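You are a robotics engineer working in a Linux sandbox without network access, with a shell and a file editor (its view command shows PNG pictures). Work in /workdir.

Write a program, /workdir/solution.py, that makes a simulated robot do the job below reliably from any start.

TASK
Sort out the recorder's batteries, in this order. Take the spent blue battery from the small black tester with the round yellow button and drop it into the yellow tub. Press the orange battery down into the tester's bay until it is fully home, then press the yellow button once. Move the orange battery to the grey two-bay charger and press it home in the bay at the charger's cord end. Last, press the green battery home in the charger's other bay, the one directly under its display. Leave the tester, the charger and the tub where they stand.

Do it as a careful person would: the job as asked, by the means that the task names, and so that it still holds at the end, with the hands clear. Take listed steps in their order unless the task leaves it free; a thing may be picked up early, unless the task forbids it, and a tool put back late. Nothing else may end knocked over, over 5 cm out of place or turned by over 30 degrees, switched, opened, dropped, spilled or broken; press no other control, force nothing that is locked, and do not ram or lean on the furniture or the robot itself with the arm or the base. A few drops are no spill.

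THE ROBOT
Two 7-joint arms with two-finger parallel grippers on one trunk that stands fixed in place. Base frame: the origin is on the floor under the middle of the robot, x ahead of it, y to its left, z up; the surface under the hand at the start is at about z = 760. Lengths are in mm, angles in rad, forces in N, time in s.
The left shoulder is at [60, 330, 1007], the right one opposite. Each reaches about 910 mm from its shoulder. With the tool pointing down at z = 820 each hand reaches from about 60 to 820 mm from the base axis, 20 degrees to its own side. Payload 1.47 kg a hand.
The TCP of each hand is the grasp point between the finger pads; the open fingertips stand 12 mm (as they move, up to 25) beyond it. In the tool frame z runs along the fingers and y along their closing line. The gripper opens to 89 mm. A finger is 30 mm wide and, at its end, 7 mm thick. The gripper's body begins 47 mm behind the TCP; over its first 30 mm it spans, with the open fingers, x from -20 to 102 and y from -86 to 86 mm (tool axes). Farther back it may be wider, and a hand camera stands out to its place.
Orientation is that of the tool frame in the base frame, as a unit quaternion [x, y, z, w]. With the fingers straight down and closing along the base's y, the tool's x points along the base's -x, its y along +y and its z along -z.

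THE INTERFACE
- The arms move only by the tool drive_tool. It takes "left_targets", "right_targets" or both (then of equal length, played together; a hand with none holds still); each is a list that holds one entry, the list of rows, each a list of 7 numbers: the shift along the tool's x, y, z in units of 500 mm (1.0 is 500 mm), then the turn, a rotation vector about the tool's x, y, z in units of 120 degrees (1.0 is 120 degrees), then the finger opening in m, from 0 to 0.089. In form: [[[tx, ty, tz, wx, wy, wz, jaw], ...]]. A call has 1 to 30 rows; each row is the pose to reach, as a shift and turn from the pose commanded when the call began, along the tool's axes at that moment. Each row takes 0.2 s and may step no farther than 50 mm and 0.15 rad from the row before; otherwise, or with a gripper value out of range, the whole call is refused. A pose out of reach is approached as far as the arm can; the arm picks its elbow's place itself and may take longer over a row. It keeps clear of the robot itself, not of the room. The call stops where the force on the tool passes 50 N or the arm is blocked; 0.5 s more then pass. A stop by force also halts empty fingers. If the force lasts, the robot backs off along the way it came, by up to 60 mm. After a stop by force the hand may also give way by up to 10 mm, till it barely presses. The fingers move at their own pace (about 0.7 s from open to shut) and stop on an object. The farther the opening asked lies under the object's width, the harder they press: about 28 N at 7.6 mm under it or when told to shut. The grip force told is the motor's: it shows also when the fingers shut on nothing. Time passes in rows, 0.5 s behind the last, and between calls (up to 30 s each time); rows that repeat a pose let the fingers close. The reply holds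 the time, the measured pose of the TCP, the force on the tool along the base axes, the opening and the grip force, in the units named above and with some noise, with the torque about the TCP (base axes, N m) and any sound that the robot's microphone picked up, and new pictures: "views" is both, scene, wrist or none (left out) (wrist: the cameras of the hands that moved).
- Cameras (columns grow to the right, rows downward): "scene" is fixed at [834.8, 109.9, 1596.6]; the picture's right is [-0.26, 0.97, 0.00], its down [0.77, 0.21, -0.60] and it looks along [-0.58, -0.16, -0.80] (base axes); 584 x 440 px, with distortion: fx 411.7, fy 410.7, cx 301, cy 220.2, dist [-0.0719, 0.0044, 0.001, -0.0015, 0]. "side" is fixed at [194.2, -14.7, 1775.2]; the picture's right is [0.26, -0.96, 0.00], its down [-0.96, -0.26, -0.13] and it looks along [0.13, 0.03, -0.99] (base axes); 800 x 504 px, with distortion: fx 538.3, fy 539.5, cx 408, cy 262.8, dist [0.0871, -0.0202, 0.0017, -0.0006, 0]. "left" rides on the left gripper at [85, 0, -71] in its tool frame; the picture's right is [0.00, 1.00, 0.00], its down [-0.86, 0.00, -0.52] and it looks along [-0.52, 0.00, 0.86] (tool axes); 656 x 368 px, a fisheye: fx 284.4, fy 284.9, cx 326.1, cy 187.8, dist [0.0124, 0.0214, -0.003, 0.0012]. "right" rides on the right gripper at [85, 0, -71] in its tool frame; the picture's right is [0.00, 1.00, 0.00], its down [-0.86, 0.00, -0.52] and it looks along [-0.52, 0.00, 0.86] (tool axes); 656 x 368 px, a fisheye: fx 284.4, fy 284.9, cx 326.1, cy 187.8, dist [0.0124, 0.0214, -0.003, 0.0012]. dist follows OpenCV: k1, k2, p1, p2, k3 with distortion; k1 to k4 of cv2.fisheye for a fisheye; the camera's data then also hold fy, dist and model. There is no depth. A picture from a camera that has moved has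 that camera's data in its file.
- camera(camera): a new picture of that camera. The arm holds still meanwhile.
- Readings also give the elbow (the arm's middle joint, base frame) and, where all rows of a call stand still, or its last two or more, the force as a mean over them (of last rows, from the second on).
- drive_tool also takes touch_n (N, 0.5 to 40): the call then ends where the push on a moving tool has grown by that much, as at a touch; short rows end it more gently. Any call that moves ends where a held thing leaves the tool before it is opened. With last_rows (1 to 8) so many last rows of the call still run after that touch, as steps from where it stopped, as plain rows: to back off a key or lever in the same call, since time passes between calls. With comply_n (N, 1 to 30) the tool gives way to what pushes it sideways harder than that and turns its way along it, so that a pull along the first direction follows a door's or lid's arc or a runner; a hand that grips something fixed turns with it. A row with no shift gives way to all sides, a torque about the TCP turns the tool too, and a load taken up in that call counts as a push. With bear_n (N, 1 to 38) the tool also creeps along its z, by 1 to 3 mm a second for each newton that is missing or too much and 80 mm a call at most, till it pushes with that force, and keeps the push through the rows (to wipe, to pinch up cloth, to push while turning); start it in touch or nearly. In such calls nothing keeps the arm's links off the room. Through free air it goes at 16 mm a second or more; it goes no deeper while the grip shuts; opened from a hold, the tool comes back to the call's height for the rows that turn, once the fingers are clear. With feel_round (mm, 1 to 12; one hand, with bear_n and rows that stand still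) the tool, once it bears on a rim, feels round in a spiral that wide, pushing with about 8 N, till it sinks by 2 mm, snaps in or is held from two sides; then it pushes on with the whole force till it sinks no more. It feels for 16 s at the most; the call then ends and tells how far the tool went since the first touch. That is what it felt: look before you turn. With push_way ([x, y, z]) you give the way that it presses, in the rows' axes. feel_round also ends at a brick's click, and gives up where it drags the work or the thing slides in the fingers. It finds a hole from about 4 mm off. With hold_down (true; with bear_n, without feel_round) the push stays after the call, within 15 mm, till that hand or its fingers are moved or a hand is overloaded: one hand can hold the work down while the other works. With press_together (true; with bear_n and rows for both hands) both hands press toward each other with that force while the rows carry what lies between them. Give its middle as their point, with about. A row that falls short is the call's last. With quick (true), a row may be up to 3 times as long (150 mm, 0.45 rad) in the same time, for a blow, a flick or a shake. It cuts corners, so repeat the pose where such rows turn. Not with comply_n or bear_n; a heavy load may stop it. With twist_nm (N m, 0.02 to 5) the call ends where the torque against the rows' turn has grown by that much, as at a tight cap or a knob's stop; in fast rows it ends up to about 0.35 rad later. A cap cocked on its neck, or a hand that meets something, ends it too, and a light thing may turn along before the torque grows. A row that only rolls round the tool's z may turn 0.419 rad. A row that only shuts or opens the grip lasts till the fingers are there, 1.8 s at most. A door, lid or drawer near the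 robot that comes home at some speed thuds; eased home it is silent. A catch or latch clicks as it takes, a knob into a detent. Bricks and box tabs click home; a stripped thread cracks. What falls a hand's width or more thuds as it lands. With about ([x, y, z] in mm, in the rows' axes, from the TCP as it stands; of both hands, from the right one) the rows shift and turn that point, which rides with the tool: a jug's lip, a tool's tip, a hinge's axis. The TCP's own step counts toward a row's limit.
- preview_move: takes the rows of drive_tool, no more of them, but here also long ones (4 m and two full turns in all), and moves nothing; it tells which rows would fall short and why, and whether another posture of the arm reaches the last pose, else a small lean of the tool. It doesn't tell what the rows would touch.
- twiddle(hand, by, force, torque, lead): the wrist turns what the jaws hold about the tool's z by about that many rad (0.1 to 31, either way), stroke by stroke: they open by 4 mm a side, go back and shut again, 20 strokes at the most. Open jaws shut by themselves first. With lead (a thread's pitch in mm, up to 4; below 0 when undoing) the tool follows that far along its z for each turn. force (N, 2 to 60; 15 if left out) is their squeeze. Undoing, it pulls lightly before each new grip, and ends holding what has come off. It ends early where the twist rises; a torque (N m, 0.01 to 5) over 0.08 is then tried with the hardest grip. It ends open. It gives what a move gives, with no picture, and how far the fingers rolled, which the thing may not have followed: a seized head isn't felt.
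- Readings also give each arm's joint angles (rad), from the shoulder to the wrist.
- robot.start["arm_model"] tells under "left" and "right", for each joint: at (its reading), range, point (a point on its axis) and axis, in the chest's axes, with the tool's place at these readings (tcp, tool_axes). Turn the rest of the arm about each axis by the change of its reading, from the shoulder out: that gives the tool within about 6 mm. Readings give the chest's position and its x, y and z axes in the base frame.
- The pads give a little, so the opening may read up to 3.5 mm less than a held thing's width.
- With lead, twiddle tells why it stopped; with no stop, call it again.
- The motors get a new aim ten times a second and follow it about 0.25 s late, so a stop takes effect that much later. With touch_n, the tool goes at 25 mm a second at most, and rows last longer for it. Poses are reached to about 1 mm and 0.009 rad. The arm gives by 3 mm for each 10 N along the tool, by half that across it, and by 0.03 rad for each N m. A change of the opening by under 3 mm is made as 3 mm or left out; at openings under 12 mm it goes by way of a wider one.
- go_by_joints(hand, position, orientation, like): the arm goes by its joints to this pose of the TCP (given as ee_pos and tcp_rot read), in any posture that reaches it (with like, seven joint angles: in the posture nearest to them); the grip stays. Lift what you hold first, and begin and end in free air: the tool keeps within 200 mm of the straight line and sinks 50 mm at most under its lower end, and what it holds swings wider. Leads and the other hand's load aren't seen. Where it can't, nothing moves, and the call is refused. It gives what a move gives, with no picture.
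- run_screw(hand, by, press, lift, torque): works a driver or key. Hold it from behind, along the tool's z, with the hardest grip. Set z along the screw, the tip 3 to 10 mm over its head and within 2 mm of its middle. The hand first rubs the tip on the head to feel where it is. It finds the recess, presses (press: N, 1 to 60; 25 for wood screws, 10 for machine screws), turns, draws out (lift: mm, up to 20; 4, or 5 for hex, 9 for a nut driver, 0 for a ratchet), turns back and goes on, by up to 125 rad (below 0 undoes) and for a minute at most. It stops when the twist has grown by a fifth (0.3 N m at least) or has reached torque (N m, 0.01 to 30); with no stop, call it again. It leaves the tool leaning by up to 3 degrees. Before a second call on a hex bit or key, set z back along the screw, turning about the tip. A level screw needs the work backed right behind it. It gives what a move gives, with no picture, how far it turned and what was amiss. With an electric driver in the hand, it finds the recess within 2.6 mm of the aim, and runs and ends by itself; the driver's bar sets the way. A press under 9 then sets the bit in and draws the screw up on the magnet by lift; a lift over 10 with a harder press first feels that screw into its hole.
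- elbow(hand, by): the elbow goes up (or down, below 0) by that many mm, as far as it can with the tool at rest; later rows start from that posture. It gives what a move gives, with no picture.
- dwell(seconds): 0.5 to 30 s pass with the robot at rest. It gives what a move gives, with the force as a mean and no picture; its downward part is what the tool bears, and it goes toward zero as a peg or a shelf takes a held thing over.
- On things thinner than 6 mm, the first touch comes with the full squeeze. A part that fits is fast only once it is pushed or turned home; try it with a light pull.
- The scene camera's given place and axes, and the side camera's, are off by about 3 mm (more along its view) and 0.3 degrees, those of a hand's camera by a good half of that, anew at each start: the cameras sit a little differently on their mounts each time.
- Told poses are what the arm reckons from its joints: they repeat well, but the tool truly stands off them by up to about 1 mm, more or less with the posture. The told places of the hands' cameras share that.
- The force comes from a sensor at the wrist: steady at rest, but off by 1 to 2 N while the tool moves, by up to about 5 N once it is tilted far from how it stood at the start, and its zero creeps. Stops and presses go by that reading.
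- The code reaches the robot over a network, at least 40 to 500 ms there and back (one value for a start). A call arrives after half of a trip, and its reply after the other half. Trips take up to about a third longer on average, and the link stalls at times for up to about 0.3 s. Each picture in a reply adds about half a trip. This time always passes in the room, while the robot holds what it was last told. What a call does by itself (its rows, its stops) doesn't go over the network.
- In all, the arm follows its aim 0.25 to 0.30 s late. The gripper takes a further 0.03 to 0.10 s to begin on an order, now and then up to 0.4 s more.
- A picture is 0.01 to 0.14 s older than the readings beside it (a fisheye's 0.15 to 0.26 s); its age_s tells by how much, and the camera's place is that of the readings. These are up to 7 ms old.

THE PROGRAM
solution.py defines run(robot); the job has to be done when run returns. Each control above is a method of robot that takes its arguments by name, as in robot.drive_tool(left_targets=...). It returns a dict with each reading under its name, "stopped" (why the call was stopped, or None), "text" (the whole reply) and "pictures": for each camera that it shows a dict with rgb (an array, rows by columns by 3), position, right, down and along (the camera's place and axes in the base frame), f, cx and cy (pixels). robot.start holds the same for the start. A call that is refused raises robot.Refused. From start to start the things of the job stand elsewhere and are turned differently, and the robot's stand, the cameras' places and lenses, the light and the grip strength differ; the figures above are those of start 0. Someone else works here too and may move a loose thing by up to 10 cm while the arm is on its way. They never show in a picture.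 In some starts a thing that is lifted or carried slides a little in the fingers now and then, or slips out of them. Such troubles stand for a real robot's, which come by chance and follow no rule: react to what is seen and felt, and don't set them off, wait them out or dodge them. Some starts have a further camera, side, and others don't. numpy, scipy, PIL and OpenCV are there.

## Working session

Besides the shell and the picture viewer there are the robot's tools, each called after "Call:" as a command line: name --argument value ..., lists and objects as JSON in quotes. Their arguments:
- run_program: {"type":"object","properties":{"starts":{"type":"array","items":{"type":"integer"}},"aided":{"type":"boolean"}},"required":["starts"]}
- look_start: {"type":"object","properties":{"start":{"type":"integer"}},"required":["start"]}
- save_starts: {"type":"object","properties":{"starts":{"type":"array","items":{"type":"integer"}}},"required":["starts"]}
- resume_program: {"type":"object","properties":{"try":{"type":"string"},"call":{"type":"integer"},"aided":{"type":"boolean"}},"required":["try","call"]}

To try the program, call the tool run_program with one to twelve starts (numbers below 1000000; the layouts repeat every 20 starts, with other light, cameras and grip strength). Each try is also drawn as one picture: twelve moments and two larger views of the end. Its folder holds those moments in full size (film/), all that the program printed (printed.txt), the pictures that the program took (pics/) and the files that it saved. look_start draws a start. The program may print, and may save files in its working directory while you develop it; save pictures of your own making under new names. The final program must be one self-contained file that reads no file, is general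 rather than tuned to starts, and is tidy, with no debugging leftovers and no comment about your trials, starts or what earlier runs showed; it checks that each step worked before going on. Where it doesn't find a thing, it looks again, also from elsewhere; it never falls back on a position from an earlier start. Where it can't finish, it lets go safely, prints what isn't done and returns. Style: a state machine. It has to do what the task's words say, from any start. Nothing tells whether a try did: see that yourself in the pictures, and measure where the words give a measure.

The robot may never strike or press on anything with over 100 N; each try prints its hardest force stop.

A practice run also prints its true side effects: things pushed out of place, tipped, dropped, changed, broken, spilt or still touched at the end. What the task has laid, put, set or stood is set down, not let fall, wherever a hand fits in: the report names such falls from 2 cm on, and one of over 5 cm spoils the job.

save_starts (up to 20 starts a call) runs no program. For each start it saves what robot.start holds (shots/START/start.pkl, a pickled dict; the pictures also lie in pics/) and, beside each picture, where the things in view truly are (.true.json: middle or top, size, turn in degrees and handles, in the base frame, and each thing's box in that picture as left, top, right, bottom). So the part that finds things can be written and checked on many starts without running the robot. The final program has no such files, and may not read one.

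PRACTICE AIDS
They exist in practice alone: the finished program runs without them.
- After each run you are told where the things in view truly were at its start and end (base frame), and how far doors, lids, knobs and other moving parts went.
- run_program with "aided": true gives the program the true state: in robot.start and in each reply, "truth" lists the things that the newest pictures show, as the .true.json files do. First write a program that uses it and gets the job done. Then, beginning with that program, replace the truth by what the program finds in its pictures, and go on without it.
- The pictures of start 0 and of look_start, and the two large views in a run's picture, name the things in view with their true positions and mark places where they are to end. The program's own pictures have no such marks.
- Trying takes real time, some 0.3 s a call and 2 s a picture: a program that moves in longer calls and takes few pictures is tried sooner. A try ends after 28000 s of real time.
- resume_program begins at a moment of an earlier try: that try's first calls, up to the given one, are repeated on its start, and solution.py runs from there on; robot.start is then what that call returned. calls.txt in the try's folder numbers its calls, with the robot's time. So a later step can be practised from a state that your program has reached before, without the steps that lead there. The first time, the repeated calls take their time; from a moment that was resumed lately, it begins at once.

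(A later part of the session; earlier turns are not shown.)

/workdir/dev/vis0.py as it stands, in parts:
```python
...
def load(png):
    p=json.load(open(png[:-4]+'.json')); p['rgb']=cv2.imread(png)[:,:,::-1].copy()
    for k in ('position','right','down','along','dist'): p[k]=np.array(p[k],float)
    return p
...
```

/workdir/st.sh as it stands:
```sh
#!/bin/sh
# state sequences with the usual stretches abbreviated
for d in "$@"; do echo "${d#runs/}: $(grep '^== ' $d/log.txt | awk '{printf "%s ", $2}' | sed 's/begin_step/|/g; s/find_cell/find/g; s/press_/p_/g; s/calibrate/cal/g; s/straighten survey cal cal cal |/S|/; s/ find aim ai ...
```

Call:
run_program --starts '[22,33,40,41,42,43,44,45,46,47]'

```text
start 22: the program ran to its end; ended at 341 s after 195 calls; force stops 0; side effects: none; picture: runs/020_start22/film.png
truly, at the start (base frame, mm): alkaline battery middle [469.0, -190.0, 779.0], turned 90.0 degrees; used battery tub middle [261.0, -136.0, 803.0], turned -121.0 degrees; rechargeable battery middle [390.0, -242.0, 767.0], turned -28.0 degrees; tester bay top [469.0, -190.0, 771.0], turned 90.0 degrees; test key middle [499.0, -169.0, 781.0], slid to -0.0 (shut 0.0, open 1.0); rear charger bay top [387.0, -52.0, 777.0], turned 94.0 degrees; rechargeable battery middle [469.0, 31.0, 767.0], turned -80.0 degrees; front charger bay top [409.0, -50.0, 777.0], turned 94.0 degrees; headphones middle [321.0, -350.0, 800.0], turned 90.0 degrees; battery tester middle [490.0, -190.0, 770.0], turned 90.0 degrees; card backup drive plug middle [237.0, 108.0, 828.0], turned 90.0 degrees; battery charger plug middle [237.0, 12.0, 828.0], turned 90.0 degrees; headphone cable middle [329.0, -570.0, 762.0]; copy key middle [454.0, 148.0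, 792.0], slid to -0.0 (shut 0.0, open 1.0); card backup drive middle [430.0, 150.0, 776.0], turned 85.0 degrees; card backup drive cord middle [300.0, 132.0, 768.0]
truly, at the end (base frame, mm): alkaline battery middle [260.0, -137.0, 771.0], turned 130.0 degrees; used battery tub middle [261.0, -136.0, 803.0], turned -121.0 degrees; rechargeable battery middle [388.0, -52.0, 785.0], turned 94.0 degrees; tester bay top [469.0, -189.0, 771.0], turned 90.0 degrees; test key middle [498.0, -168.0, 781.0], slid to -0.0 (shut 0.0, open 1.0); rear charger bay top [388.0, -52.0, 777.0], turned 94.0 degrees; rechargeable battery middle [410.0, -50.0, 785.0], turned 94.0 degrees; front charger bay top [410.0, -50.0, 777.0], turned 94.0 degrees; headphones middle [321.0, -350.0, 800.0], turned 90.0 degrees; card backup drive plug middle [237.0, 108.0, 828.0], turned 90.0 degrees; copy key middle [454.0, 148.0, 792.0], slid to -0.0 (shut 0.0, open 1.0); card backup drive middle [430.0, 150.0, 776.0], turned 85.0 degrees; card backup drive cord middle [300.0, 132.0, 768.0]; battery tester middle [490.0, -189.0, 770.0], turned 90.0 degrees; headphone cable middle [329.0, -570.0, 762.0]; battery tray middle [580.0, 250.0, 767.0], turned 90.0 degrees
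truly, parts that move: test key slides from 0 (shut) to 1 (open) mm: -0 at the start, -0 to -0 on the way, -0 at the end; copy key slides from 0 (shut) to 1 (open) mm: -0 at the start, -0 to -0 on the way, -0 at the end; power switch slides from 0 (shut) to 9 (open) mm: 0 at the start, 0 to 0 on the way, 0 at the end
The job is done.

start 33: the program ran to its end; ended at 366 s after 195 calls; force stops 0; side effects: none; picture: runs/020_start33/film.png
truly, at the start (base frame, mm): alkaline battery middle [469.0, -190.0, 779.0], turned 90.0 degrees; used battery tub middle [232.0, -146.0, 803.0], turned 76.0 degrees; rechargeable battery middle [349.0, -170.0, 767.0], turned 133.0 degrees; tester bay top [469.0, -190.0, 771.0], turned 90.0 degrees; test key middle [499.0, -169.0, 781.0], slid to -0.0 (shut 0.0, open 1.0); rear charger bay top [387.0, -52.0, 777.0], turned 94.0 degrees; rechargeable battery middle [467.0, 64.0, 767.0], turned -123.0 degrees; front charger bay top [409.0, -50.0, 777.0], turned 94.0 degrees; headphones middle [321.0, -350.0, 800.0], turned 90.0 degrees; battery tester middle [490.0, -190.0, 770.0], turned 90.0 degrees; battery charger plug middle [237.0, 12.0, 828.0], turned 90.0 degrees; card backup drive plug middle [237.0, 108.0, 828.0], turned 90.0 degrees; battery charger middle [415.0, -50.0, 773.0], turned 94.0 degrees; card flap middle [735.0, -416.0, 836.0], turned to -0.0 degrees (shut 0.0, open 140.0); copy key middle [454.0, 148.0, 792.0], slid to -0.0 (shut 0.0, open 1.0); headphone cable middle [329.0, -569.0, 762.0]
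truly, at the end (base frame, mm): alkaline battery middle [231.0, -148.0, 771.0], turned 129.0 degrees; used battery tub middle [232.0, -146.0, 803.0], turned 76.0 degrees; rechargeable battery middle [388.0, -51.0, 785.0], turned 93.0 degrees; tester bay top [470.0, -190.0, 771.0], turned 91.0 degrees; test key middle [500.0, -169.0, 781.0], slid to -0.0 (shut 0.0, open 1.0); rear charger bay top [387.0, -51.0, 777.0], turned 93.0 degrees; rechargeable battery middle [409.0, -50.0, 785.0], turned 94.0 degrees; front charger bay top [409.0, -49.0, 777.0], turned 93.0 degrees; headphones middle [321.0, -350.0, 800.0], turned 90.0 degrees; card backup drive plug middle [237.0, 108.0, 828.0], turned 90.0 degrees; copy key middle [454.0, 148.0, 792.0], slid to -0.0 (shut 0.0, open 1.0); card backup drive middle [430.0, 150.0, 776.0], turned 85.0 degrees; card backup drive cord middle [300.0, 132.0, 768.0]; headphone cable middle [329.0, -569.0, 762.0]; battery tester middle [491.0, -190.0, 770.0], turned 91.0 degrees; battery tray middle [580.0, 250.0, 767.0], turned 90.0 degrees
truly, parts that move: test key slides from 0 (shut) to 1 (open) mm: -0 at the start, -0 to -0 on the way, -0 at the end; card flap turns from 0 (shut) to 140 (open) degrees: -0 at the start, -0 to -0 on the way, -0 at the end; copy key slides from 0 (shut) to 1 (open) mm: -0 at the start, -0 to -0 on the way, -0 at the end; power switch slides from 0 (shut) to 9 (open) mm: 0 at the start, 0 to 0 on the way, 0 at the end
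The job is done.

start 40: the program ran to its end; ended at 325 s after 182 calls; force stops 0; side effects: none; picture: runs/020_start40/film.png
truly, at the start (base frame, mm): alkaline battery middle [519.0, -90.0, 779.0], turned 90.0 degrees; used battery tub middle [295.0, -41.0, 803.0], turned 96.0 degrees; rechargeable battery middle [438.0, -125.0, 767.0], turned 150.0 degrees; tester bay top [519.0, -90.0, 771.0], turned 90.0 degrees; test key middle [549.0, -69.0, 781.0], slid to -0.0 (shut 0.0, open 1.0); rear charger bay top [437.0, 48.0, 777.0], turned 94.0 degrees; rechargeable battery middle [585.0, 117.0, 767.0], turned -24.0 degrees; front charger bay top [459.0, 50.0, 777.0], turned 94.0 degrees; battery charger plug middle [287.0, 112.0, 828.0], turned 90.0 degrees; card backup drive plug middle [287.0, 208.0, 828.0], turned 90.0 degrees; headphones middle [371.0, -250.0, 800.0], turned 90.0 degrees; battery charger cord middle [344.0, 81.0, 768.0]; card backup drive cord middle [350.0, 232.0, 768.0]; battery charger middle [465.0, 50.0, 773.0], turned 94.0 degrees; copy key middle [504.0, 248.0, 792.0], slid to -0.0 (shut 0.0, open 1.0); card backup drive middle [480.0, 250.0, 776.0], turned 85.0 degrees
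truly, at the end (base frame, mm): alkaline battery middle [295.0, -41.0, 771.0], turned 129.0 degrees; used battery tub middle [295.0, -40.0, 803.0], turned 96.0 degrees; rechargeable battery middle [438.0, 48.0, 785.0], turned 94.0 degrees; tester bay top [518.0, -91.0, 771.0], turned 91.0 degrees; test key middle [548.0, -69.0, 781.0], slid to -0.0 (shut 0.0, open 1.0); rear charger bay top [437.0, 48.0, 777.0], turned 94.0 degrees; rechargeable battery middle [459.0, 49.0, 785.0], turned 94.0 degrees; front charger bay top [459.0, 49.0, 777.0], turned 94.0 degrees; card backup drive plug middle [287.0, 208.0, 828.0], turned 90.0 degrees; headphones middle [371.0, -250.0, 800.0], turned 90.0 degrees; card backup drive cord middle [350.0, 232.0, 768.0]; headphone cable middle [379.0, -470.0, 762.0]; battery charger plug middle [287.0, 112.0, 828.0], turned 90.0 degrees; copy key middle [504.0, 248.0, 792.0], slid to -0.0 (shut 0.0, open 1.0); card backup drive middle [480.0, 250.0, 776.0], turned 85.0 degrees; headphone plug middle [496.0, -540.0, 764.0], turned 90.0 degrees
truly, parts that move: test key slides from 0 (shut) to 1 (open) mm: -0 at the start, -0 to -0 on the way, -0 at the end; copy key slides from 0 (shut) to 1 (open) mm: -0 at the start, -0 to -0 on the way, -0 at the end
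The job is done.

start 41: the program ran to its end; ended at 367 s after 178 calls; force stops 0; side effects: none; picture: runs/020_start41/film.png
truly, at the start (base frame, mm): alkaline battery middle [519.0, -190.0, 779.0], turned 90.0 degrees; used battery tub middle [324.0, -133.0, 803.0], turned 103.0 degrees; rechargeable battery middle [421.0, -221.0, 767.0], turned 49.0 degrees; tester bay top [519.0, -190.0, 771.0], turned 90.0 degrees; test key middle [549.0, -169.0, 781.0], slid to -0.0 (shut 0.0, open 1.0); rear charger bay top [437.0, -52.0, 777.0], turned 94.0 degrees; rechargeable battery middle [524.0, 20.0, 767.0], turned 20.0 degrees; front charger bay top [459.0, -50.0, 777.0], turned 94.0 degrees; battery charger plug middle [287.0, 12.0, 828.0], turned 90.0 degrees; card backup drive plug middle [287.0, 108.0, 828.0], turned 90.0 degrees; copy key middle [504.0, 148.0, 792.0], slid to -0.0 (shut 0.0, open 1.0); battery charger middle [465.0, -50.0, 773.0], turned 94.0 degrees; headphones middle [371.0, -350.0, 800.0], turned 90.0 degrees; card backup drive middle [480.0, 150.0, 776.0], turned 85.0 degrees; battery charger cord middle [344.0, -19.0, 768.0]; card backup drive cord middle [350.0, 132.0, 768.0]
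truly, at the end (base frame, mm): alkaline battery middle [322.0, -133.0, 771.0], turned 129.0 degrees; used battery tub middle [324.0, -133.0, 803.0], turned 103.0 degrees; rechargeable battery middle [438.0, -51.0, 785.0], turned 94.0 degrees; tester bay top [518.0, -189.0, 771.0], turned 90.0 degrees; test key middle [548.0, -168.0, 781.0], slid to -0.0 (shut 0.0, open 1.0); rear charger bay top [438.0, -50.0, 777.0], turned 94.0 degrees; rechargeable battery middle [460.0, -49.0, 785.0], turned 94.0 degrees; front charger bay top [460.0, -49.0, 777.0], turned 94.0 degrees; headphones middle [371.0, -350.0, 800.0], turned 90.0 degrees; card backup drive plug middle [287.0, 108.0, 828.0], turned 90.0 degrees; card backup drive cord middle [350.0, 132.0, 768.0]; headphone cable middle [379.0, -569.0, 762.0]; copy key middle [504.0, 148.0, 792.0], slid to -0.0 (shut 0.0, open 1.0); card backup drive middle [480.0, 150.0, 776.0], turned 85.0 degrees; battery tester middle [539.0, -189.0, 770.0], turned 90.0 degrees; battery charger plug middle [287.0, 12.0, 828.0], turned 90.0 degrees
truly, parts that move: test key slides from 0 (shut) to 1 (open) mm: -0 at the start, -0 to -0 on the way, -0 at the end; copy key slides from 0 (shut) to 1 (open) mm: -0 at the start, -0 to -0 on the way, -0 at the end; power switch slides from 0 (shut) to 9 (open) mm: 0 at the start, 0 to 0 on the way, 0 at the end
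The job is done.

start 42: the program ran to its end; ended at 349 s after 195 calls; force stops 0; side effects: none; picture: runs/020_start42/film.png
truly, at the start (base frame, mm): alkaline battery middle [469.0, -190.0, 779.0], turned 90.0 degrees; used battery tub middle [261.0, -136.0, 803.0], turned -121.0 degrees; rechargeable battery middle [390.0, -242.0, 767.0], turned -28.0 degrees; tester bay top [469.0, -190.0, 771.0], turned 90.0 degrees; test key middle [499.0, -169.0, 781.0], slid to -0.0 (shut 0.0, open 1.0); rear charger bay top [387.0, -52.0, 777.0], turned 94.0 degrees; rechargeable battery middle [469.0, 31.0, 767.0], turned -80.0 degrees; front charger bay top [409.0, -50.0, 777.0], turned 94.0 degrees; card backup drive plug middle [237.0, 108.0, 828.0], turned 90.0 degrees; battery charger plug middle [237.0, 12.0, 828.0], turned 90.0 degrees; copy key middle [454.0, 148.0, 792.0], slid to -0.0 (shut 0.0, open 1.0); card backup drive middle [430.0, 150.0, 776.0], turned 85.0 degrees; card backup drive cord middle [300.0, 132.0, 768.0]; battery charger middle [415.0, -50.0, 773.0], turned 94.0 degrees; battery charger cord middle [294.0, -19.0, 768.0]; memory card middle [549.0, 67.0, 761.0], turned 102.0 degrees
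truly, at the end (base frame, mm): alkaline battery middle [259.0, -133.0, 771.0], turned 131.0 degrees; used battery tub middle [262.0, -136.0, 803.0], turned -121.0 degrees; rechargeable battery middle [387.0, -51.0, 785.0], turned 94.0 degrees; tester bay top [468.0, -192.0, 771.0], turned 91.0 degrees; test key middle [498.0, -171.0, 781.0], slid to -0.0 (shut 0.0, open 1.0); rear charger bay top [387.0, -51.0, 777.0], turned 94.0 degrees; rechargeable battery middle [409.0, -49.0, 785.0], turned 93.0 degrees; front charger bay top [409.0, -50.0, 777.0], turned 94.0 degrees; headphones middle [321.0, -350.0, 800.0], turned 90.0 degrees; card backup drive plug middle [237.0, 108.0, 828.0], turned 90.0 degrees; copy key middle [454.0, 148.0, 792.0], slid to -0.0 (shut 0.0, open 1.0); card backup drive middle [430.0, 150.0, 776.0], turned 85.0 degrees; card backup drive cord middle [300.0, 132.0, 768.0]; battery tester middle [489.0, -192.0, 770.0], turned 91.0 degrees; headphone cable middle [329.0, -569.0, 762.0]; battery tray middle [580.0, 250.0, 767.0], turned 90.0 degrees
truly, parts that move: test key slides from 0 (shut) to 1 (open) mm: -0 at the start, -0 to -0 on the way, -0 at the end; copy key slides from 0 (shut) to 1 (open) mm: -0 at the start, -0 to -0 on the way, -0 at the end; power switch slides from 0 (shut) to 9 (open) mm: 0 at the start, 0 to 0 on the way, 0 at the end
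The job is done.

start 43: the program ran to its end; ended at 370 s after 177 calls; force stops 0; side effects: none; picture: runs/020_start43/film.png
truly, at the start (base frame, mm): alkaline battery middle [569.0, -140.0, 779.0], turned 90.0 degrees; used battery tub middle [354.0, -149.0, 803.0], turned -166.0 degrees; rechargeable battery middle [484.0, -91.0, 767.0], turned -6.0 degrees; tester bay top [569.0, -140.0, 771.0], turned 90.0 degrees; test key middle [599.0, -119.0, 781.0], slid to -0.0 (shut 0.0, open 1.0); rear charger bay top [487.0, -2.0, 777.0], turned 94.0 degrees; rechargeable battery middle [718.0, 120.0, 767.0], turned 8.0 degrees; front charger bay top [509.0, 0.0, 777.0], turned 94.0 degrees; card backup drive plug middle [337.0, 158.0, 828.0], turned 90.0 degrees; battery charger plug middle [337.0, 62.0, 828.0], turned 90.0 degrees; card backup drive cord middle [400.0, 182.0, 768.0]; battery charger cord middle [394.0, 31.0, 768.0]; copy key middle [554.0, 198.0, 792.0], slid to -0.0 (shut 0.0, open 1.0); headphones middle [421.0, -300.0, 800.0], turned 90.0 degrees; card backup drive middle [530.0, 200.0, 776.0], turned 85.0 degrees; battery charger middle [515.0, 0.0, 773.0], turned 94.0 degrees
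truly, at the end (base frame, mm): alkaline battery middle [352.0, -151.0, 771.0], turned 110.0 degrees; used battery tub middle [354.0, -150.0, 803.0], turned -165.0 degrees; rechargeable battery middle [488.0, -3.0, 785.0], turned 94.0 degrees; tester bay top [566.0, -141.0, 771.0], turned 91.0 degrees; test key middle [596.0, -120.0, 781.0], slid to -0.0 (shut 0.0, open 1.0); rear charger bay top [488.0, -2.0, 777.0], turned 94.0 degrees; rechargeable battery middle [510.0, -1.0, 785.0], turned 94.0 degrees; front charger bay top [510.0, -1.0, 777.0], turned 94.0 degrees; headphones middle [421.0, -300.0, 800.0], turned 90.0 degrees; card backup drive plug middle [337.0, 158.0, 828.0], turned 90.0 degrees; card backup drive cord middle [400.0, 182.0, 768.0]; headphone cable middle [429.0, -520.0, 762.0]; battery charger plug middle [337.0, 62.0, 828.0], turned 90.0 degrees; card backup drive middle [530.0, 200.0, 776.0], turned 85.0 degrees; copy key middle [554.0, 198.0, 792.0], slid to -0.0 (shut 0.0, open 1.0); headphone plug middle [546.0, -590.0, 764.0], turned 90.0 degrees
truly, parts that move: test key slides from 0 (shut) to 1 (open) mm: -0 at the start, -0 to -0 on the way, -0 at the end; copy key slides from 0 (shut) to 1 (open) mm: -0 at the start, -0 to -0 on the way, -0 at the end; desk stand clutch turns from 0 (shut) to 120 (open) degrees: 0 at the start, 0 to 0 on the way, 0 at the end; desk stand column slides from 0 (shut) to 65 (open) mm: -0 at the start, -0 to -0 on the way, -0 at the end; red wing screw turns from 0 (shut) to 120 (open) degrees: 0 at the start, 0 to 0 on the way, 0 at the end
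The job is done.

start 44: the program ran to its end; ended at 389 s after 176 calls; force stops 0; side effects: none; picture: runs/020_start44/film.png
truly, at the start (base frame, mm): alkaline battery middle [469.0, -140.0, 779.0], turned 90.0 degrees; used battery tub middle [240.0, -134.0, 803.0], turned -40.0 degrees; rechargeable battery middle [350.0, -109.0, 767.0], turned 131.0 degrees; tester bay top [469.0, -140.0, 771.0], turned 90.0 degrees; test key middle [499.0, -119.0, 781.0], slid to -0.0 (shut 0.0, open 1.0); rear charger bay top [387.0, -2.0, 777.0], turned 94.0 degrees; rechargeable battery middle [456.0, 100.0, 767.0], turned -174.0 degrees; front charger bay top [409.0, 0.0, 777.0], turned 94.0 degrees; card backup drive plug middle [237.0, 158.0, 828.0], turned 90.0 degrees; battery charger plug middle [237.0, 62.0, 828.0], turned 90.0 degrees; copy key middle [454.0, 198.0, 792.0], slid to -0.0 (shut 0.0, open 1.0); headphones middle [321.0, -300.0, 800.0], turned 90.0 degrees; card backup drive middle [430.0, 200.0, 776.0], turned 85.0 degrees; card backup drive cord middle [300.0, 182.0, 768.0]; battery charger middle [415.0, 0.0, 773.0], turned 94.0 degrees; battery charger cord middle [294.0, 31.0, 768.0]
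truly, at the end (base frame, mm): alkaline battery middle [242.0, -137.0, 771.0], turned 133.0 degrees; used battery tub middle [241.0, -135.0, 803.0], turned -40.0 degrees; rechargeable battery middle [388.0, -3.0, 785.0], turned 95.0 degrees; tester bay top [470.0, -140.0, 771.0], turned 91.0 degrees; test key middle [500.0, -118.0, 781.0], slid to -0.0 (shut 0.0, open 1.0); rear charger bay top [388.0, -3.0, 777.0], turned 94.0 degrees; rechargeable battery middle [409.0, -2.0, 785.0], turned 94.0 degrees; front charger bay top [410.0, -2.0, 777.0], turned 94.0 degrees; headphones middle [321.0, -300.0, 800.0], turned 90.0 degrees; card backup drive plug middle [237.0, 158.0, 828.0], turned 90.0 degrees; copy key middle [454.0, 198.0, 792.0], slid to -0.0 (shut 0.0, open 1.0); card backup drive middle [430.0, 200.0, 776.0], turned 85.0 degrees; card backup drive cord middle [300.0, 182.0, 768.0]; headphone cable middle [329.0, -520.0, 762.0]; battery charger plug middle [237.0, 62.0, 828.0], turned 90.0 degrees; battery tray middle [580.0, 300.0, 767.0], turned 90.0 degrees
truly, parts that move: test key slides from 0 (shut) to 1 (open) mm: -0 at the start, -0 to -0 on the way, -0 at the end; copy key slides from 0 (shut) to 1 (open) mm: -0 at the start, -0 to -0 on the way, -0 at the end
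The job is done.

start 45: the program ran to its end; ended at 327 s after 175 calls; force stops 0; side effects: none; picture: runs/020_start45/film.png
truly, at the start (base frame, mm): alkaline battery middle [519.0, -140.0, 779.0], turned 90.0 degrees; used battery tub middle [276.0, -147.0, 803.0], turned 167.0 degrees; rechargeable battery middle [394.0, -148.0, 767.0], turned 27.0 degrees; tester bay top [519.0, -140.0, 771.0], turned 90.0 degrees; test key middle [549.0, -119.0, 781.0], slid to -0.0 (shut 0.0, open 1.0); rear charger bay top [437.0, -2.0, 777.0], turned 94.0 degrees; rechargeable battery middle [585.0, 44.0, 767.0], turned 66.0 degrees; front charger bay top [459.0, 0.0, 777.0], turned 94.0 degrees; battery charger plug middle [287.0, 62.0, 828.0], turned 90.0 degrees; card backup drive plug middle [287.0, 158.0, 828.0], turned 90.0 degrees; headphones middle [371.0, -300.0, 800.0], turned 90.0 degrees; battery charger cord middle [344.0, 31.0, 768.0]; copy key middle [504.0, 198.0, 792.0], slid to -0.0 (shut 0.0, open 1.0); card backup drive cord middle [350.0, 182.0, 768.0]; card backup drive middle [480.0, 200.0, 776.0], turned 85.0 degrees; battery charger middle [465.0, 0.0, 773.0], turned 94.0 degrees
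truly, at the end (base frame, mm): alkaline battery middle [275.0, -144.0, 771.0], turned 129.0 degrees; used battery tub middle [276.0, -146.0, 803.0], turned 167.0 degrees; rechargeable battery middle [437.0, -2.0, 785.0], turned 95.0 degrees; tester bay top [521.0, -139.0, 771.0], turned 91.0 degrees; test key middle [551.0, -118.0, 781.0], slid to -0.0 (shut 0.0, open 1.0); rear charger bay top [437.0, -2.0, 777.0], turned 94.0 degrees; rechargeable battery middle [459.0, -1.0, 785.0], turned 94.0 degrees; front charger bay top [459.0, 0.0, 777.0], turned 94.0 degrees; headphones middle [371.0, -300.0, 800.0], turned 90.0 degrees; card backup drive plug middle [287.0, 158.0, 828.0], turned 90.0 degrees; card backup drive cord middle [350.0, 182.0, 768.0]; headphone cable middle [379.0, -520.0, 762.0]; copy key middle [504.0, 198.0, 792.0], slid to -0.0 (shut 0.0, open 1.0); card backup drive middle [480.0, 200.0, 776.0], turned 85.0 degrees; battery charger plug middle [287.0, 62.0, 828.0], turned 90.0 degrees; headphone plug middle [496.0, -590.0, 764.0], turned 90.0 degrees
truly, parts that move: test key slides from 0 (shut) to 1 (open) mm: -0 at the start, -0 to -0 on the way, -0 at the end; copy key slides from 0 (shut) to 1 (open) mm: -0 at the start, -0 to -0 on the way, -0 at the end; record key slides from 0 (shut) to 1 (open) mm: -0 at the start, -0 to -0 on the way, -0 at the end
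The job is done.

start 46: the program ran to its end; ended at 318 s after 176 calls; force stops 0; side effects: none; picture: runs/020_start46/film.png
truly, at the start (base frame, mm): alkaline battery middle [519.0, -190.0, 779.0], turned 90.0 degrees; used battery tub middle [300.0, -127.0, 803.0], turned -77.0 degrees; rechargeable battery middle [394.0, -212.0, 767.0], turned 1.0 degrees; tester bay top [519.0, -190.0, 771.0], turned 90.0 degrees; test key middle [549.0, -169.0, 781.0], slid to -0.0 (shut 0.0, open 1.0); rear charger bay top [437.0, -52.0, 777.0], turned 94.0 degrees; rechargeable battery middle [486.0, 61.0, 767.0], turned -97.0 degrees; front charger bay top [459.0, -50.0, 777.0], turned 94.0 degrees; card backup drive plug middle [287.0, 108.0, 828.0], turned 90.0 degrees; battery charger plug middle [287.0, 12.0, 828.0], turned 90.0 degrees; card backup drive cord middle [350.0, 132.0, 768.0]; copy key middle [504.0, 148.0, 792.0], slid to -0.0 (shut 0.0, open 1.0); card backup drive middle [480.0, 150.0, 776.0], turned 85.0 degrees; battery charger cord middle [344.0, -19.0, 768.0]; battery charger middle [465.0, -50.0, 773.0], turned 94.0 degrees; memory card middle [599.0, 67.0, 761.0], turned 102.0 degrees
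truly, at the end (base frame, mm): alkaline battery middle [299.0, -127.0, 771.0], turned 129.0 degrees; used battery tub middle [300.0, -127.0, 803.0], turned -77.0 degrees; rechargeable battery middle [438.0, -51.0, 785.0], turned 93.0 degrees; tester bay top [519.0, -187.0, 771.0], turned 91.0 degrees; test key middle [548.0, -165.0, 781.0], slid to -0.0 (shut 0.0, open 1.0); rear charger bay top [438.0, -51.0, 777.0], turned 94.0 degrees; rechargeable battery middle [460.0, -49.0, 785.0], turned 94.0 degrees; front charger bay top [460.0, -50.0, 777.0], turned 94.0 degrees; headphones middle [371.0, -350.0, 800.0], turned 90.0 degrees; card backup drive plug middle [287.0, 108.0, 828.0], turned 90.0 degrees; card backup drive cord middle [350.0, 132.0, 768.0]; headphone cable middle [379.0, -569.0, 762.0]; copy key middle [504.0, 148.0, 792.0], slid to -0.0 (shut 0.0, open 1.0); card backup drive middle [480.0, 150.0, 776.0], turned 85.0 degrees; battery tester middle [540.0, -187.0, 770.0], turned 91.0 degrees; battery charger plug middle [287.0, 12.0, 828.0], turned 90.0 degrees
truly, parts that move: test key slides from 0 (shut) to 1 (open) mm: -0 at the start, -0 to -0 on the way, -0 at the end; copy key slides from 0 (shut) to 1 (open) mm: -0 at the start, -0 to -0 on the way, -0 at the end; power switch slides from 0 (shut) to 9 (open) mm: 0 at the start, 0 to 0 on the way, 0 at the end
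The job is done.

start 47: the program ran to its end; ended at 345 s after 177 calls; force stops 0; side effects: none; picture: runs/020_start47/film.png
truly, at the start (base frame, mm): alkaline battery middle [569.0, -90.0, 779.0], turned 90.0 degrees; used battery tub middle [372.0, -52.0, 803.0], turned 110.0 degrees; rechargeable battery middle [462.0, -57.0, 767.0], turned 89.0 degrees; tester bay top [569.0, -90.0, 771.0], turned 90.0 degrees; test key middle [599.0, -69.0, 781.0], slid to -0.0 (shut 0.0, open 1.0); rear charger bay top [487.0, 48.0, 777.0], turned 94.0 degrees; rechargeable battery middle [701.0, 217.0, 767.0], turned 33.0 degrees; front charger bay top [509.0, 50.0, 777.0], turned 94.0 degrees; card backup drive plug middle [337.0, 208.0, 828.0], turned 90.0 degrees; battery charger plug middle [337.0, 112.0, 828.0], turned 90.0 degrees; headphones middle [421.0, -250.0, 800.0], turned 90.0 degrees; card backup drive cord middle [400.0, 232.0, 768.0]; battery charger cord middle [394.0, 81.0, 768.0]; copy key middle [554.0, 248.0, 792.0], slid to -0.0 (shut 0.0, open 1.0); card backup drive middle [530.0, 250.0, 776.0], turned 85.0 degrees; battery charger middle [515.0, 50.0, 773.0], turned 94.0 degrees
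truly, at the end (base frame, mm): alkaline battery middle [370.0, -54.0, 771.0], turned 129.0 degrees; used battery tub middle [372.0, -52.0, 803.0], turned 110.0 degrees; rechargeable battery middle [488.0, 48.0, 785.0], turned 94.0 degrees; tester bay top [569.0, -92.0, 771.0], turned 91.0 degrees; test key middle [598.0, -70.0, 781.0], slid to -0.0 (shut 0.0, open 1.0); rear charger bay top [488.0, 48.0, 777.0], turned 94.0 degrees; rechargeable battery middle [509.0, 49.0, 785.0], turned 94.0 degrees; front charger bay top [510.0, 49.0, 777.0], turned 94.0 degrees; card backup drive plug middle [337.0, 208.0, 828.0], turned 90.0 degrees; headphones middle [421.0, -250.0, 800.0], turned 90.0 degrees; card backup drive cord middle [400.0, 232.0, 768.0]; battery charger plug middle [337.0, 112.0, 828.0], turned 90.0 degrees; headphone cable middle [429.0, -470.0, 762.0]; card backup drive middle [530.0, 250.0, 776.0], turned 85.0 degrees; copy key middle [554.0, 248.0, 792.0], slid to -0.0 (shut 0.0, open 1.0); battery charger cord middle [394.0, 81.0, 768.0]
truly, parts that move: test key slides from 0 (shut) to 1 (open) mm: -0 at the start, -0 to -0 on the way, -0 at the end; copy key slides from 0 (shut) to 1 (open) mm: -0 at the start, -0 to -0 on the way, -0 at the end; red wing screw turns from 0 (shut) to 120 (open) degrees: 0 at the start, 0 to 0 on the way, 0 at the end; desk stand clutch turns from 0 (shut) to 120 (open) degrees: 0 at the start, 0 to 0 on the way, 0 at the end
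The job is done.
```

```bash
cd /workdir; ./st.sh runs/020_*; grep -h "^INS" runs/020_*/log.txt | awk '{print substr($3,1,1) substr($4,1,1),$6,$8,$10,substr($14,1,1)}' | sort -k4 -n | paste - - - - - - | cut -c1-200; grep -h "^   hold" runs/020_*/log.txt | tr -d '[]' | awk '{printf "%.1f %.1f %.1f\n",$6-$2,$7-$3,$8-$4}' | paste - - - - - - - -
```

```text
020_start22: S|T|I|K|I| find aim aim grasp set_asideI|F  0.50 0.58 
020_start33: S|T|I|K|I|I|F  0.33 0.28 
020_start40: S|T|I|K|I|I|F  0.22 0.28 
020_start41: S|T|I|K|I| find aim aim aim grasp insert find p_home |F  0.35 0.33 
020_start42: S|T|I|K|I| find aim aim grasp set_aside find aim aim aim grasp insert find p_home |F  0.20 0.37 
020_start43: S|T|I|K|I|I|F  0.23 0.22 
020_start44: S|T|I|K|I|I|F  0.41 0.23 
020_start45: S|T|I|K|I|I|F  0.34 0.38 
020_start46: S|T|I|K|I|I|F  0.39 0.30 
020_start47: S|T|I|K|I|I|F  0.89 0.50 
oc -0.47 0.49 -0.03 F	oc 0.39 0.59 0.14 T	ot 0.34 0.02 0.27 F	oc -0.36 0.23 0.39 F	oc 0.63 -0.43 0.53 F	oc -0.41 -0.16 0.56 T
oc -0.18 -0.69 0.57 T	oc -0.45 -0.04 0.57 T	oc 0.36 0.03 0.75 F	oc 0.73 -0.39 0.75 F	oc 0.32 -0.17 1.30 T	ot -0.38 -0.63 3.19 T
ot -0.12 0.03 3.55 T	gc 0.57 -0.03 3.83 T	gc 0.12 -0.16 3.85 T	gc 0.32 -0.28 4.09 T	gc -0.75 -0.17 4.15 T	gc 0.62 -0.54 4.25 T
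gc -0.24 0.36 4.28 T	gc 0.70 0.50 4.33 T	ot -0.37 0.31 4.36 T	ot 0.59 -0.49 4.41 T	gc 0.06 -0.52 4.66 T	ot -1.00 -0.44 4.78 T
ot 0.03 -0.38 4.78 T	gc -0.05 0.25 4.89 T	ot 0.13 -0.33 5.08 T	ot -0.08 -0.48 5.46 T	ot 0.08 0.75 5.48 T	gc 1.07 -0.40 6.51 T
gc -0.03 -0.33 9.31 T	oc -0.56 0.15 9.34 T	oc -0.74 0.16 9.53 T	oc 1.62 -0.24 9.64 T	oc -0.63 0.11 9.75 T	
-0.5 -0.6 -0.4	0.2 -0.6 0.1	-0.7 -0.5 -0.6	-0.1 0.2 0.0	-0.4 0.3 -0.4	-0.2 0.8 -0.1	0.7 -0.3 0.6	-0.5 -0.7 -0.4
-0.2 0.0 -0.2	1.2 -0.8 4.3	-0.8 -0.7 -0.6	0.1 -0.4 0.0	-0.8 0.1 -0.5	0.1 0.3 0.0	0.0 0.3 0.0	-0.8 0.8 -0.7
-0.9 0.7 -0.7	0.6 0.0 0.4	-0.4 0.5 -0.2	0.9 0.5 0.6	-0.2 -0.5 -0.2	0.0 0.0 0.0	0.9 -0.6 0.7	-0.1 0.5 -0.1
1.0 -1.0 0.7	-0.9 -1.0 -0.7	0.8 -0.9 0.5	-0.5 0.3 -0.3	-0.7 0.4 -0.6	-0.2 -0.6 -0.1		
```

```bash
cd /workdir && f=$(grep -l "INS right orang tester u 0.34 v 0.02\|INS left orang tester u 0.34 v 0.02" runs/020_*/log.txt); echo $f; grep -B24 -A14 "orang tester u 0.34 v 0.02" $f | grep -v "look" | cut -c1-150;  f=$(grep -l "u 1.07 v -0.40" runs/020_*/log.txt); echo $f; grep -B24 -A14 "u 1.07 v -0.40" $f | grep -v look | cut -c1-150
```

```text
runs/020_start41/log.txt
   see tester 110.0 0.2s [ 540.9 -187.9  779.8] 90.4 s1.16 u1.00; [ 540.8 -188.   779.9] 90.4 s1.16 u1.00;
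   see charger 110.0 0.4s [465.2 -49.3 787. ] 93.9 s1.22 u1.00; [472.9 -76.5 786.2] -105.6 s0.44 u0.43;
   fit orange battery [ 421.3 -220.2  766.9] [49.6 -1.1] u1.00 like 1.26
== aim t=165 right todo=4
   grip cost 1.0 [ 421.3 -220.2  788. ] turn 90 lean 0 off [ 0.   0.  20.8] open 62 rest False direct True 0.2s
== grasp t=165 right todo=4
   r 1 zmax 898 to [ 421.3 -220.2  898. ] h-40 l0.00 err [-0.2  0.4  0.6] w62.5 q [-0.4  0.7  0.8]  
   r 15 zmax 874 to [ 421.3 -220.2  788. ] h-40 l0.00 err [-0.2 -0.6 -0.1] w62.5 q [-0.5  0.8  1.1] {'touch_n': 4.0} 
   r 5 zmax 788 to [ 421.1 -220.8  787.9] h-40 l-0.00 err [0.1 0.1 0.2] w50.4 q [-0.5  0.8  1.1]  
   r 3 zmax 835 to [ 421.2 -220.7  835. ] h-40 l0.00 err [-0.1  0.4  0.1] w50.4 q [-0.5  0.8  0.9]  
== insert t=178 right todo=4
   r 7 zmax 845 to [ 505.9 -188.2  844.8] h0 l0.00 err [ 0.1 -0.5 -0.6] w50.4 q [-0.5  0.8  0.5]  
   see tester 110.0 0.2s [ 539.8 -188.6  780.1] 90.4 s1.21 u1.00; [ 539.8 -188.6  780.1] 90.4 s1.21 u1.00;
      held [ 0.7  1.1 -1. ] z 822.2 u0.90 like 1.13
      held [0.7 1.2 1.9] z 822.1 u0.90 like 1.14
      held [ 0.7  1.1 -4. ] z 822.3 u0.90 like 1.13
      held [ 0.8 -3.   3.3] z 820.5 u0.83 like 1.20
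      held [ 0.8 -2.8  6.4] z 820.7 u0.92 like 1.16
   hold [ 0.  0. 21.] -> [ 1.2 -0.8 25.3]
   r 1 zmax 844 to [ 517.4 -189.6  844.2] h0 l0.00 err [ 0.1  0.1 -0.1] w50.4 q [-0.5  0.8  0.5]  
   r 3 zmax 820 to [ 517.4 -189.6  817.2] h0 l0.00 err [0.4 0.  0.5] w50.4 q [-0.5  0.8  0.5] {'touch_n': 4.0} 
   r 1 zmax 817 to [ 517.4 -189.6  816.7] h0 l0.00 err [ 0.1 -0.2 -0.3] w50.4 q [-0.5  0.8  0.6]  
   r 11 zmax 816 to [ 517.4 -189.6  803.2] h0 l0.00 err [-0.1  0.3  0.7] w50.4 q [-0.4  0.7  0.6] {'touch_n': 2.5} 
INS right orang tester u 0.34 v 0.02 w 0.27 heldu -0.84 touched False
   r 5 zmax 804 to [ 517.3 -189.3  803.9] h1 l0.00 err [ 0.  -0.3 -1.2] w56.3 q [-0.4  0.7  0.6]  
   r 6 zmax 905 to [ 517.1 -189.6  905. ] h1 l0.00 err [-0.3  0.   1.1] w56.3 q [-0.5  0.9  0.4]  
== find_cell t=195 right todo=4
   r 4 zmax 906 to [ 458.6 -210.6  905. ] h20 l0.25 err [0.2 0.6 0. ] w56.3 q [-0.5  0.8 -0.4]  
   see orange battery 110.0 0.5s [ 518.8 -189.2  776. ] 90.2 s1.24 u1.00; [ 518.9 -189.2  776.6] 89.5 s1.24 u0.90;
   see tub 110.0 0.0s [ 323.8 -132.3  844.5] -2.0 s-0.04 u0.34;
   see tester 110.0 0.3s [ 539.8 -188.8  779.3] 90.1 s1.16 u1.00; [ 539.8 -188.8  779.4] 90.1 s1.16 u1.00;
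   see charger 110.0 0.5s [465.  -48.9 786.6] 94.1 s1.21 u1.00; [465.  -48.9 786.6] 94.1 s1.21 u1.00;
== press_home t=198 right todo=4
   r 4 zmax 905 to [ 518.6 -188.9  905. ] h0 l0.00 err [-0.3 -0.   0.1] w0.0 q [-0.6  0.9  0.4]  
   r 2 zmax 872 to [ 518.6 -188.9  839.7] h0 l0.00 err [ 0.6 -0.5  0.8] w0.0 q [-0.6  0.9  0.6]  
   r 1 zmax 819 to [ 518.6 -188.9  818.7] h0 l0.00 err [-0.   0.6  0.1] w0.0 q [-0.5  0.8  0.6]  
   r 27 zmax 818 to [ 518.6 -188.9  785.7] h0 l0.00 err [ 0.3 -0.8 24.3] w0.0 q [-0.5  0.8  0.6] {'touch_n': 18.0} stopped in row 16 (right hand): the
runs/020_start22/log.txt
== grasp t=289 right todo=1
   r 1 zmax 898 to [517.6 -58.1 898. ] h-14 l0.00 err [-0.2  0.3  0.5] w61.6 q [-0.4  1.   1.1]  
   r 15 zmax 874 to [517.6 -58.1 788. ] h-14 l0.00 err [ 0.3  0.1 -0.1] w61.6 q [-0.2  0.9  1.2] {'touch_n': 4.0} 
   r 5 zmax 788 to [517.9 -58.  787.9] h-14 l-0.00 err [-0.1  0.   0.2] w50.4 q [-0.2  0.9  1.2]  
   r 3 zmax 835 to [518. -58. 835.] h-14 l-0.00 err [ 0.  -0.4  0.5] w50.4 q [-0.3  0.9  1.2]  
== insert t=300 right todo=1
   r 10 zmax 851 to [381.5 -53.2 850.6] h4 l0.00 err [-0.3 -0.7 -1.3] w50.4 q [-0.7  1.5  0.9]  
   see charger 110.0 0.4s [415.9 -51.3 786.6] 93.5 s1.21 u0.85; [415.9 -51.3 786.7] 93.5 s1.21 u0.85;
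      held [ 0.5  1.8 -0.7] z 828.0 u0.90 like 1.11
      held [0.5 1.9 2.3] z 828.0 u0.90 like 1.11
      held [ 0.5  1.8 -3.7] z 828.1 u0.90 like 1.11
      held [ 0.4 -0.7  2. ] z 824.7 u0.35 like 0.23
      held [-1.5  2.1 -3.6] z 816.1 u0.65 like -1.00
   hold [ 0.  0. 21.] -> [-0.7 -0.5 20.4]
   r 2 zmax 850 to [410.8 -52.1 849.7] h4 l0.00 err [-0.5  0.6  0. ] w50.4 q [-0.6  1.3  0.9]  
   r 4 zmax 836 to [410.8 -52.1 818.6] h4 l0.00 err [ 0.4 -0.7  0.4] w50.4 q [-0.5  1.1  1. ] {'touch_n': 4.0} 
   r 1 zmax 818 to [410.8 -52.1 818.1] h4 l0.00 err [-0.4  0.6 -0.1] w50.4 q [-0.5  1.2  1. ]  
   r 11 zmax 817 to [410.8 -52.1 804.6] h4 l0.00 err [ 0.5 -0.   9.7] w50.4 q [-0.4  1.1  1. ] {'touch_n': 2.5} 
INS right green charger u -0.03 v -0.33 w 9.31 heldu -0.50 touched True
   r 1 zmax 820 to [410.8 -52.1 819.6] h4 l0.00 err [-0.2 -0.1 -0.4] w50.4 q [-0.5  1.1  1. ]  
   r 2 zmax 820 to [410.8 -51.2 818.6] h4 l0.00 err [ 0.  -0.3  0.2] w50.4 q [-0.5  1.1  1. ] {'touch_n': 4.0} 
   r 1 zmax 818 to [410.8 -51.2 818.1] h4 l0.00 err [ 0.1 -0.3  0.7] w50.4 q [-0.5  1.1  1. ]  
   r 11 zmax 817 to [410.8 -51.2 804.6] h4 l0.00 err [0.5 0.2 6.9] w50.4 q [-0.4  1.1  1. ] {'touch_n': 2.5} 
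INS right green charger u 1.07 v -0.40 w 6.51 heldu -0.50 touched True
   r 5 zmax 812 to [411.3 -51.  811.5] h4 l-0.01 err [-0.4  0.1  0.1] w56.4 q [-0.4  1.1  1. ]  
   r 5 zmax 905 to [411.1 -50.9 905. ] h4 l-0.00 err [-0.2 -0.3 -0.1] w56.4 q [-0.8  1.6  0.8]  
== find_cell t=321 right todo=1
   r 6 zmax 905 to [361.2 -92.7 905. ] h40 l0.25 err [-0.5  0.1 -0.7] w56.4 q [-1.5  2.1  0.6]  
   see green battery 110.0 0.5s [411.6 -52.1 780.2] 93.6 s1.18 u1.00; [411.7 -52.2 782.3] 93.8 s1.18 u1.00;
   see tub 110.0 0.1s [ 260.8 -138.1  841.8] 2.0 s0.59 u0.21; [ 304.6 -128.9  843.3] 2.0 s0.42 u0.17;
   see tester 110.0 0.3s [ 489.8 -192.   781.1] 89.9 s1.17 u1.00; [ 489.9 -192.2  780.9] 89.9 s1.17 u1.00;
   see charger 110.0 0.4s [416.8 -52.3 787.3] 93.6 s1.12 u0.83; [416.8 -52.3 787.3] 93.6 s1.12 u0.77;
== press_home t=324 right todo=1
   r 6 zmax 905 to [411.1 -52.7 905. ] h4 l0.00 err [ 1.1 -0.8 -0.2] w0.0 q [-0.9  1.6  0.8]  
   r 2 zmax 875 to [411.1 -52.7 845.9] h4 l0.00 err [-0.4  0.3  0.3] w0.0 q [-0.5  1.2  0.9]  
   r 1 zmax 825 to [411.1 -52.7 824.9] h4 l0.00 err [-0.1  0.6 -0.5] w0.0 q [-0.4  1.1  0.9]  
   r 27 zmax 824 to [411.1 -52.7 791.9] h4 l0.00 err [ 0.2  0.8 25.5] w0.0 q [-0.4  1.1  1. ] {'touch_n': 18.0} stopped in row 14 (right hand): the fo
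```

```bash
cd /workdir && ls dev; python - <<'EOF'
import json,glob,numpy as np
rows=[]
for s in range(20):
    things={}
    cells=[]
    for f in glob.glob(f'shots/{s}/pics/*.true.json'):
        d=json.load(open(f))
        d=d if isinstance(d,list) else d.get('things',d)
        for t in d:
            p=t.get('middle') or t.get('top')
            if t['name']=='rechargeable battery':
                c=(round(p[0]),round(p[1]),round(t.get('turn',t.get('turned',0))))
                if c not in cells: cells.append(c)
            else: things[t['name']]=(p,t.get('turn'))
    o=np.array(things['tester bay'][0][:2])-[519,-140]
    tub=things.get('used battery tub')
    print(s,o.round(), 'tub',(np.array(tub[0][:2])-o).round() if tub else None, [(int(c[0]-o[0]),int(c[1]-o[1]),c[2]) for c in sorted(cells,key=lambda c:c[1])])
    if s==0: print({k:(np.array(v[0][:2])-o).round().tolist() for k,v in things.items()})
EOF
```

```text
debug.py
ds.py
e1.py
e2.py
e3.py
e4.py
e5.py
e6.py
e7.py
e8.py
kin.py
lib0.py
lib1.py
mont.py
rp.py
sub.py
t2.py
t3.py
t4.py
t5.py
t6.py
t_cell.py
t_fit.py
t_held.py
t_marg.py
t_rank.py
t_search.py
t_tub.py
vis0.pyTraceback (most recent call last):
  File "<stdin>", line 12, in <module>
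TypeError: 'NoneType' object is not subscriptable
```

View /workdir/start0/pics/000_side.png

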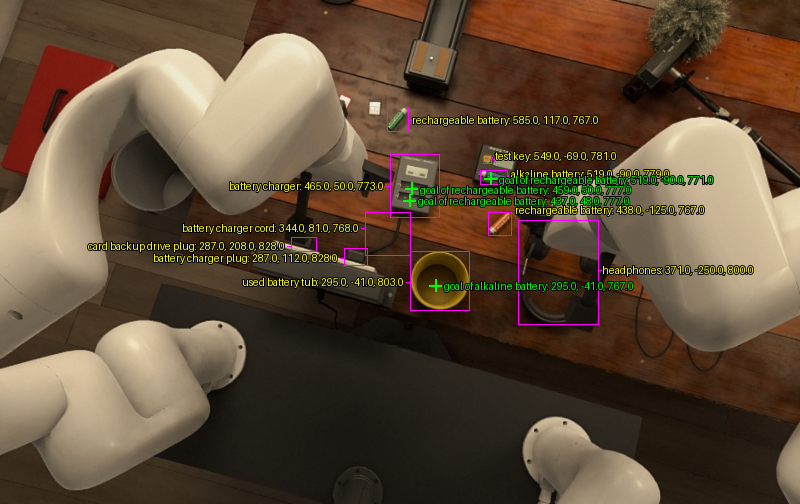

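```bash
cd /workdir && head -c 500 shots/0/pics/*side.true.json; echo; python - <<'EOF'
import json,glob,numpy as np
for s in range(20):
    things={}
    cells=[]
    for f in glob.glob(f'shots/{s}/pics/*.true.json'):
        d=json.load(open(f))
        d=d if isinstance(d,list) else d.get('things',d)
        for t in d:
            p=next((v for k,v in t.items() if k.startswith(('middle','top'))),None)
            if p is None: continue
            tu=next((v for k,v in t.items() if k.startswith('turn')),0)
            if t['name']=='rechargeable battery':
                c=(round(p[0]),round(p[1]),round(tu))
                if c not in cells: cells.append(c)
            else: things[t['name']]=(p,tu)
    o=np.array(things['tester bay'][0][:2])-[519,-140]
    tub=things.get('used battery tub')
    print(s,o.round(), 'tub',(np.array(tub[0][:2])-o).round() if tub else None, [(int(c[0]-o[0]),int(c[1]-o[1]),c[2]) for c in sorted(cells,key=lambda c:c[1])])
    if s==0: print({k:(np.array(v[0][:2])-o).round().tolist() for k,v in things.items()})
EOF
```

```text
{"time_s": 0.0, "things": [{"name": "alkaline battery", "centre": [519.0, -90.0, 779.0], "size": [50.0, 14.0, 14.0], "yaw": 90.0, "tilt": 0, "foot_top_z": [771.0, 786.0], "box": [480, 170, 507, 184]}, {"name": "used battery tub", "centre": [295.0, -41.0, 803.0], "size": [100.0, 98.0, 85.0], "yaw": 96.0, "tilt": 0, "foot_top_z": [760.0, 845.0], "box": [410, 251, 469, 310]}, {"name": "rechargeable battery", "centre": [438.0, -125.0, 767.0], "size": [50.0, 14.0, 14.0], "yaw": 150.0, "tilt": 0, "foo
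0 [ 0. 50.] tub None []Traceback (most recent call last):
  File "<stdin>", line 19, in <module>
TypeError: 'float' object is not subscriptable
```

```bash
cd /workdir && python - <<'EOF'
import json,glob,numpy as np
for s in range(20):
    things={}
    cells=[]
    for f in glob.glob(f'shots/{s}/pics/*.true.json'):
        for t in json.load(open(f))['things']:
            p=t.get('centre') or t.get('top')
            if not isinstance(p,list): continue
            if t['name']=='rechargeable battery':
                c=(round(p[0]),round(p[1]),round(t['yaw']))
                if c not in cells: cells.append(c)
            else: things[t['name']]=(p,t.get('size'))
    o=np.array(things['alkaline battery'][0][:2])-[519,-140]
    tub=things.get('used battery tub')
    print(s,o.round(), 'tub',(np.array(tub[0][:2])-o).round() if tub else None, [(int(c[0]-o[0]),int(c[1]-o[1]),c[2]) for c in sorted(cells,key=lambda c:c[1])])
    if s==0: allt={}
    for k,v in things.items(): allt.setdefault(k,((np.array(v[0][:2])-o).round().astype(int).tolist(),[int(x) for x in v[1] or []]))
print(allt)
EOF
```

```text
0 [ 0. 50.] tub [295. -91.] [(438, -175, 150), (585, 67, -24)]
1 [  0. -50.] tub [324. -83.] [(421, -171, 49), (524, 70, 20)]
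2 [-50. -50.] tub [311. -86.] [(440, -192, -28), (519, 81, -80)]
3 [50.  0.] tub [ 304. -149.] [(434, -91, -6), (668, 120, 8)]
4 [-50.   0.] tub [ 290. -134.] [(400, -109, 131), (506, 100, -174)]
5 [0. 0.] tub [ 276. -147.] [(394, -148, 27), (585, 44, 66)]
6 [  0. -50.] tub [300. -77.] [(394, -162, 1), (486, 111, -97)]
7 [50. 50.] tub [ 322. -102.] [(412, -107, 89), (651, 167, 33)]
8 [ 0. 50.] tub [ 338. -121.] [(448, -110, 149), (576, 72, -25)]
9 [ 0. 50.] tub [295. -74.] [(424, -91, 72), (609, 45, -83)]
10 [0. 0.] tub [ 313. -121.] [(432, -81, 42), (492, 115, 171)]
11 [0. 0.] tub [ 287. -161.] [(394, -139, 102), (548, 120, 21)]
12 [0. 0.] tub [329. -82.] [(450, -133, -125), (569, 56, -44)]
13 [-50. -50.] tub [282. -96.] [(399, -120, 133), (517, 114, -123)]
14 [-50. -50.] tub [ 334. -110.] [(431, -174, 13), (612, 52, 103)]
15 [0. 0.] tub [279. -79.] [(379, -71, -65), (568, 60, 7)]
16 [50.  0.] tub [ 289. -127.] [(444, -155, 4), (635, 178, -48)]
17 [0. 0.] tub [ 316. -135.] [(441, -94, -47), (565, 47, -12)]
18 [-50.  50.] tub [ 326. -136.] [(447, -142, -55), (640, 180, -74)]
19 [0. 0.] tub [273. -77.] [(327, -170, -169), (594, 29, 1)]
{'alkaline battery': ([519, -140], [50, 14, 14]), 'used battery tub': ([295, -91], [100, 98, 85]), 'tester bay': ([519, -140], [52, 16]), 'test key': ([549, -119], []), 'rear charger bay': ([437, -2], [52, 16]), 'front charger bay': ([459, 0], [52, 16]), 'battery charger plug': ([287, 62], [36, 40, 43]), 'card backup drive plug': ([287, 158], [36, 40, 43]), 'battery charger cord': ([344, 31], []), 'card backup drive cord': ([350, 182], []), 'battery charger': ([465, 0], [75, 105, 27]), 'copy key': ([504, 198], []), 'card backup drive': ([480, 200], [85, 110, 32]), 'headphones': ([371, -300], [152, 182, 79]), 'battery tester': ([540, -140],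 [72, 75, 21]), 'memory card': ([594, 178], [24, 2, 32])}
```

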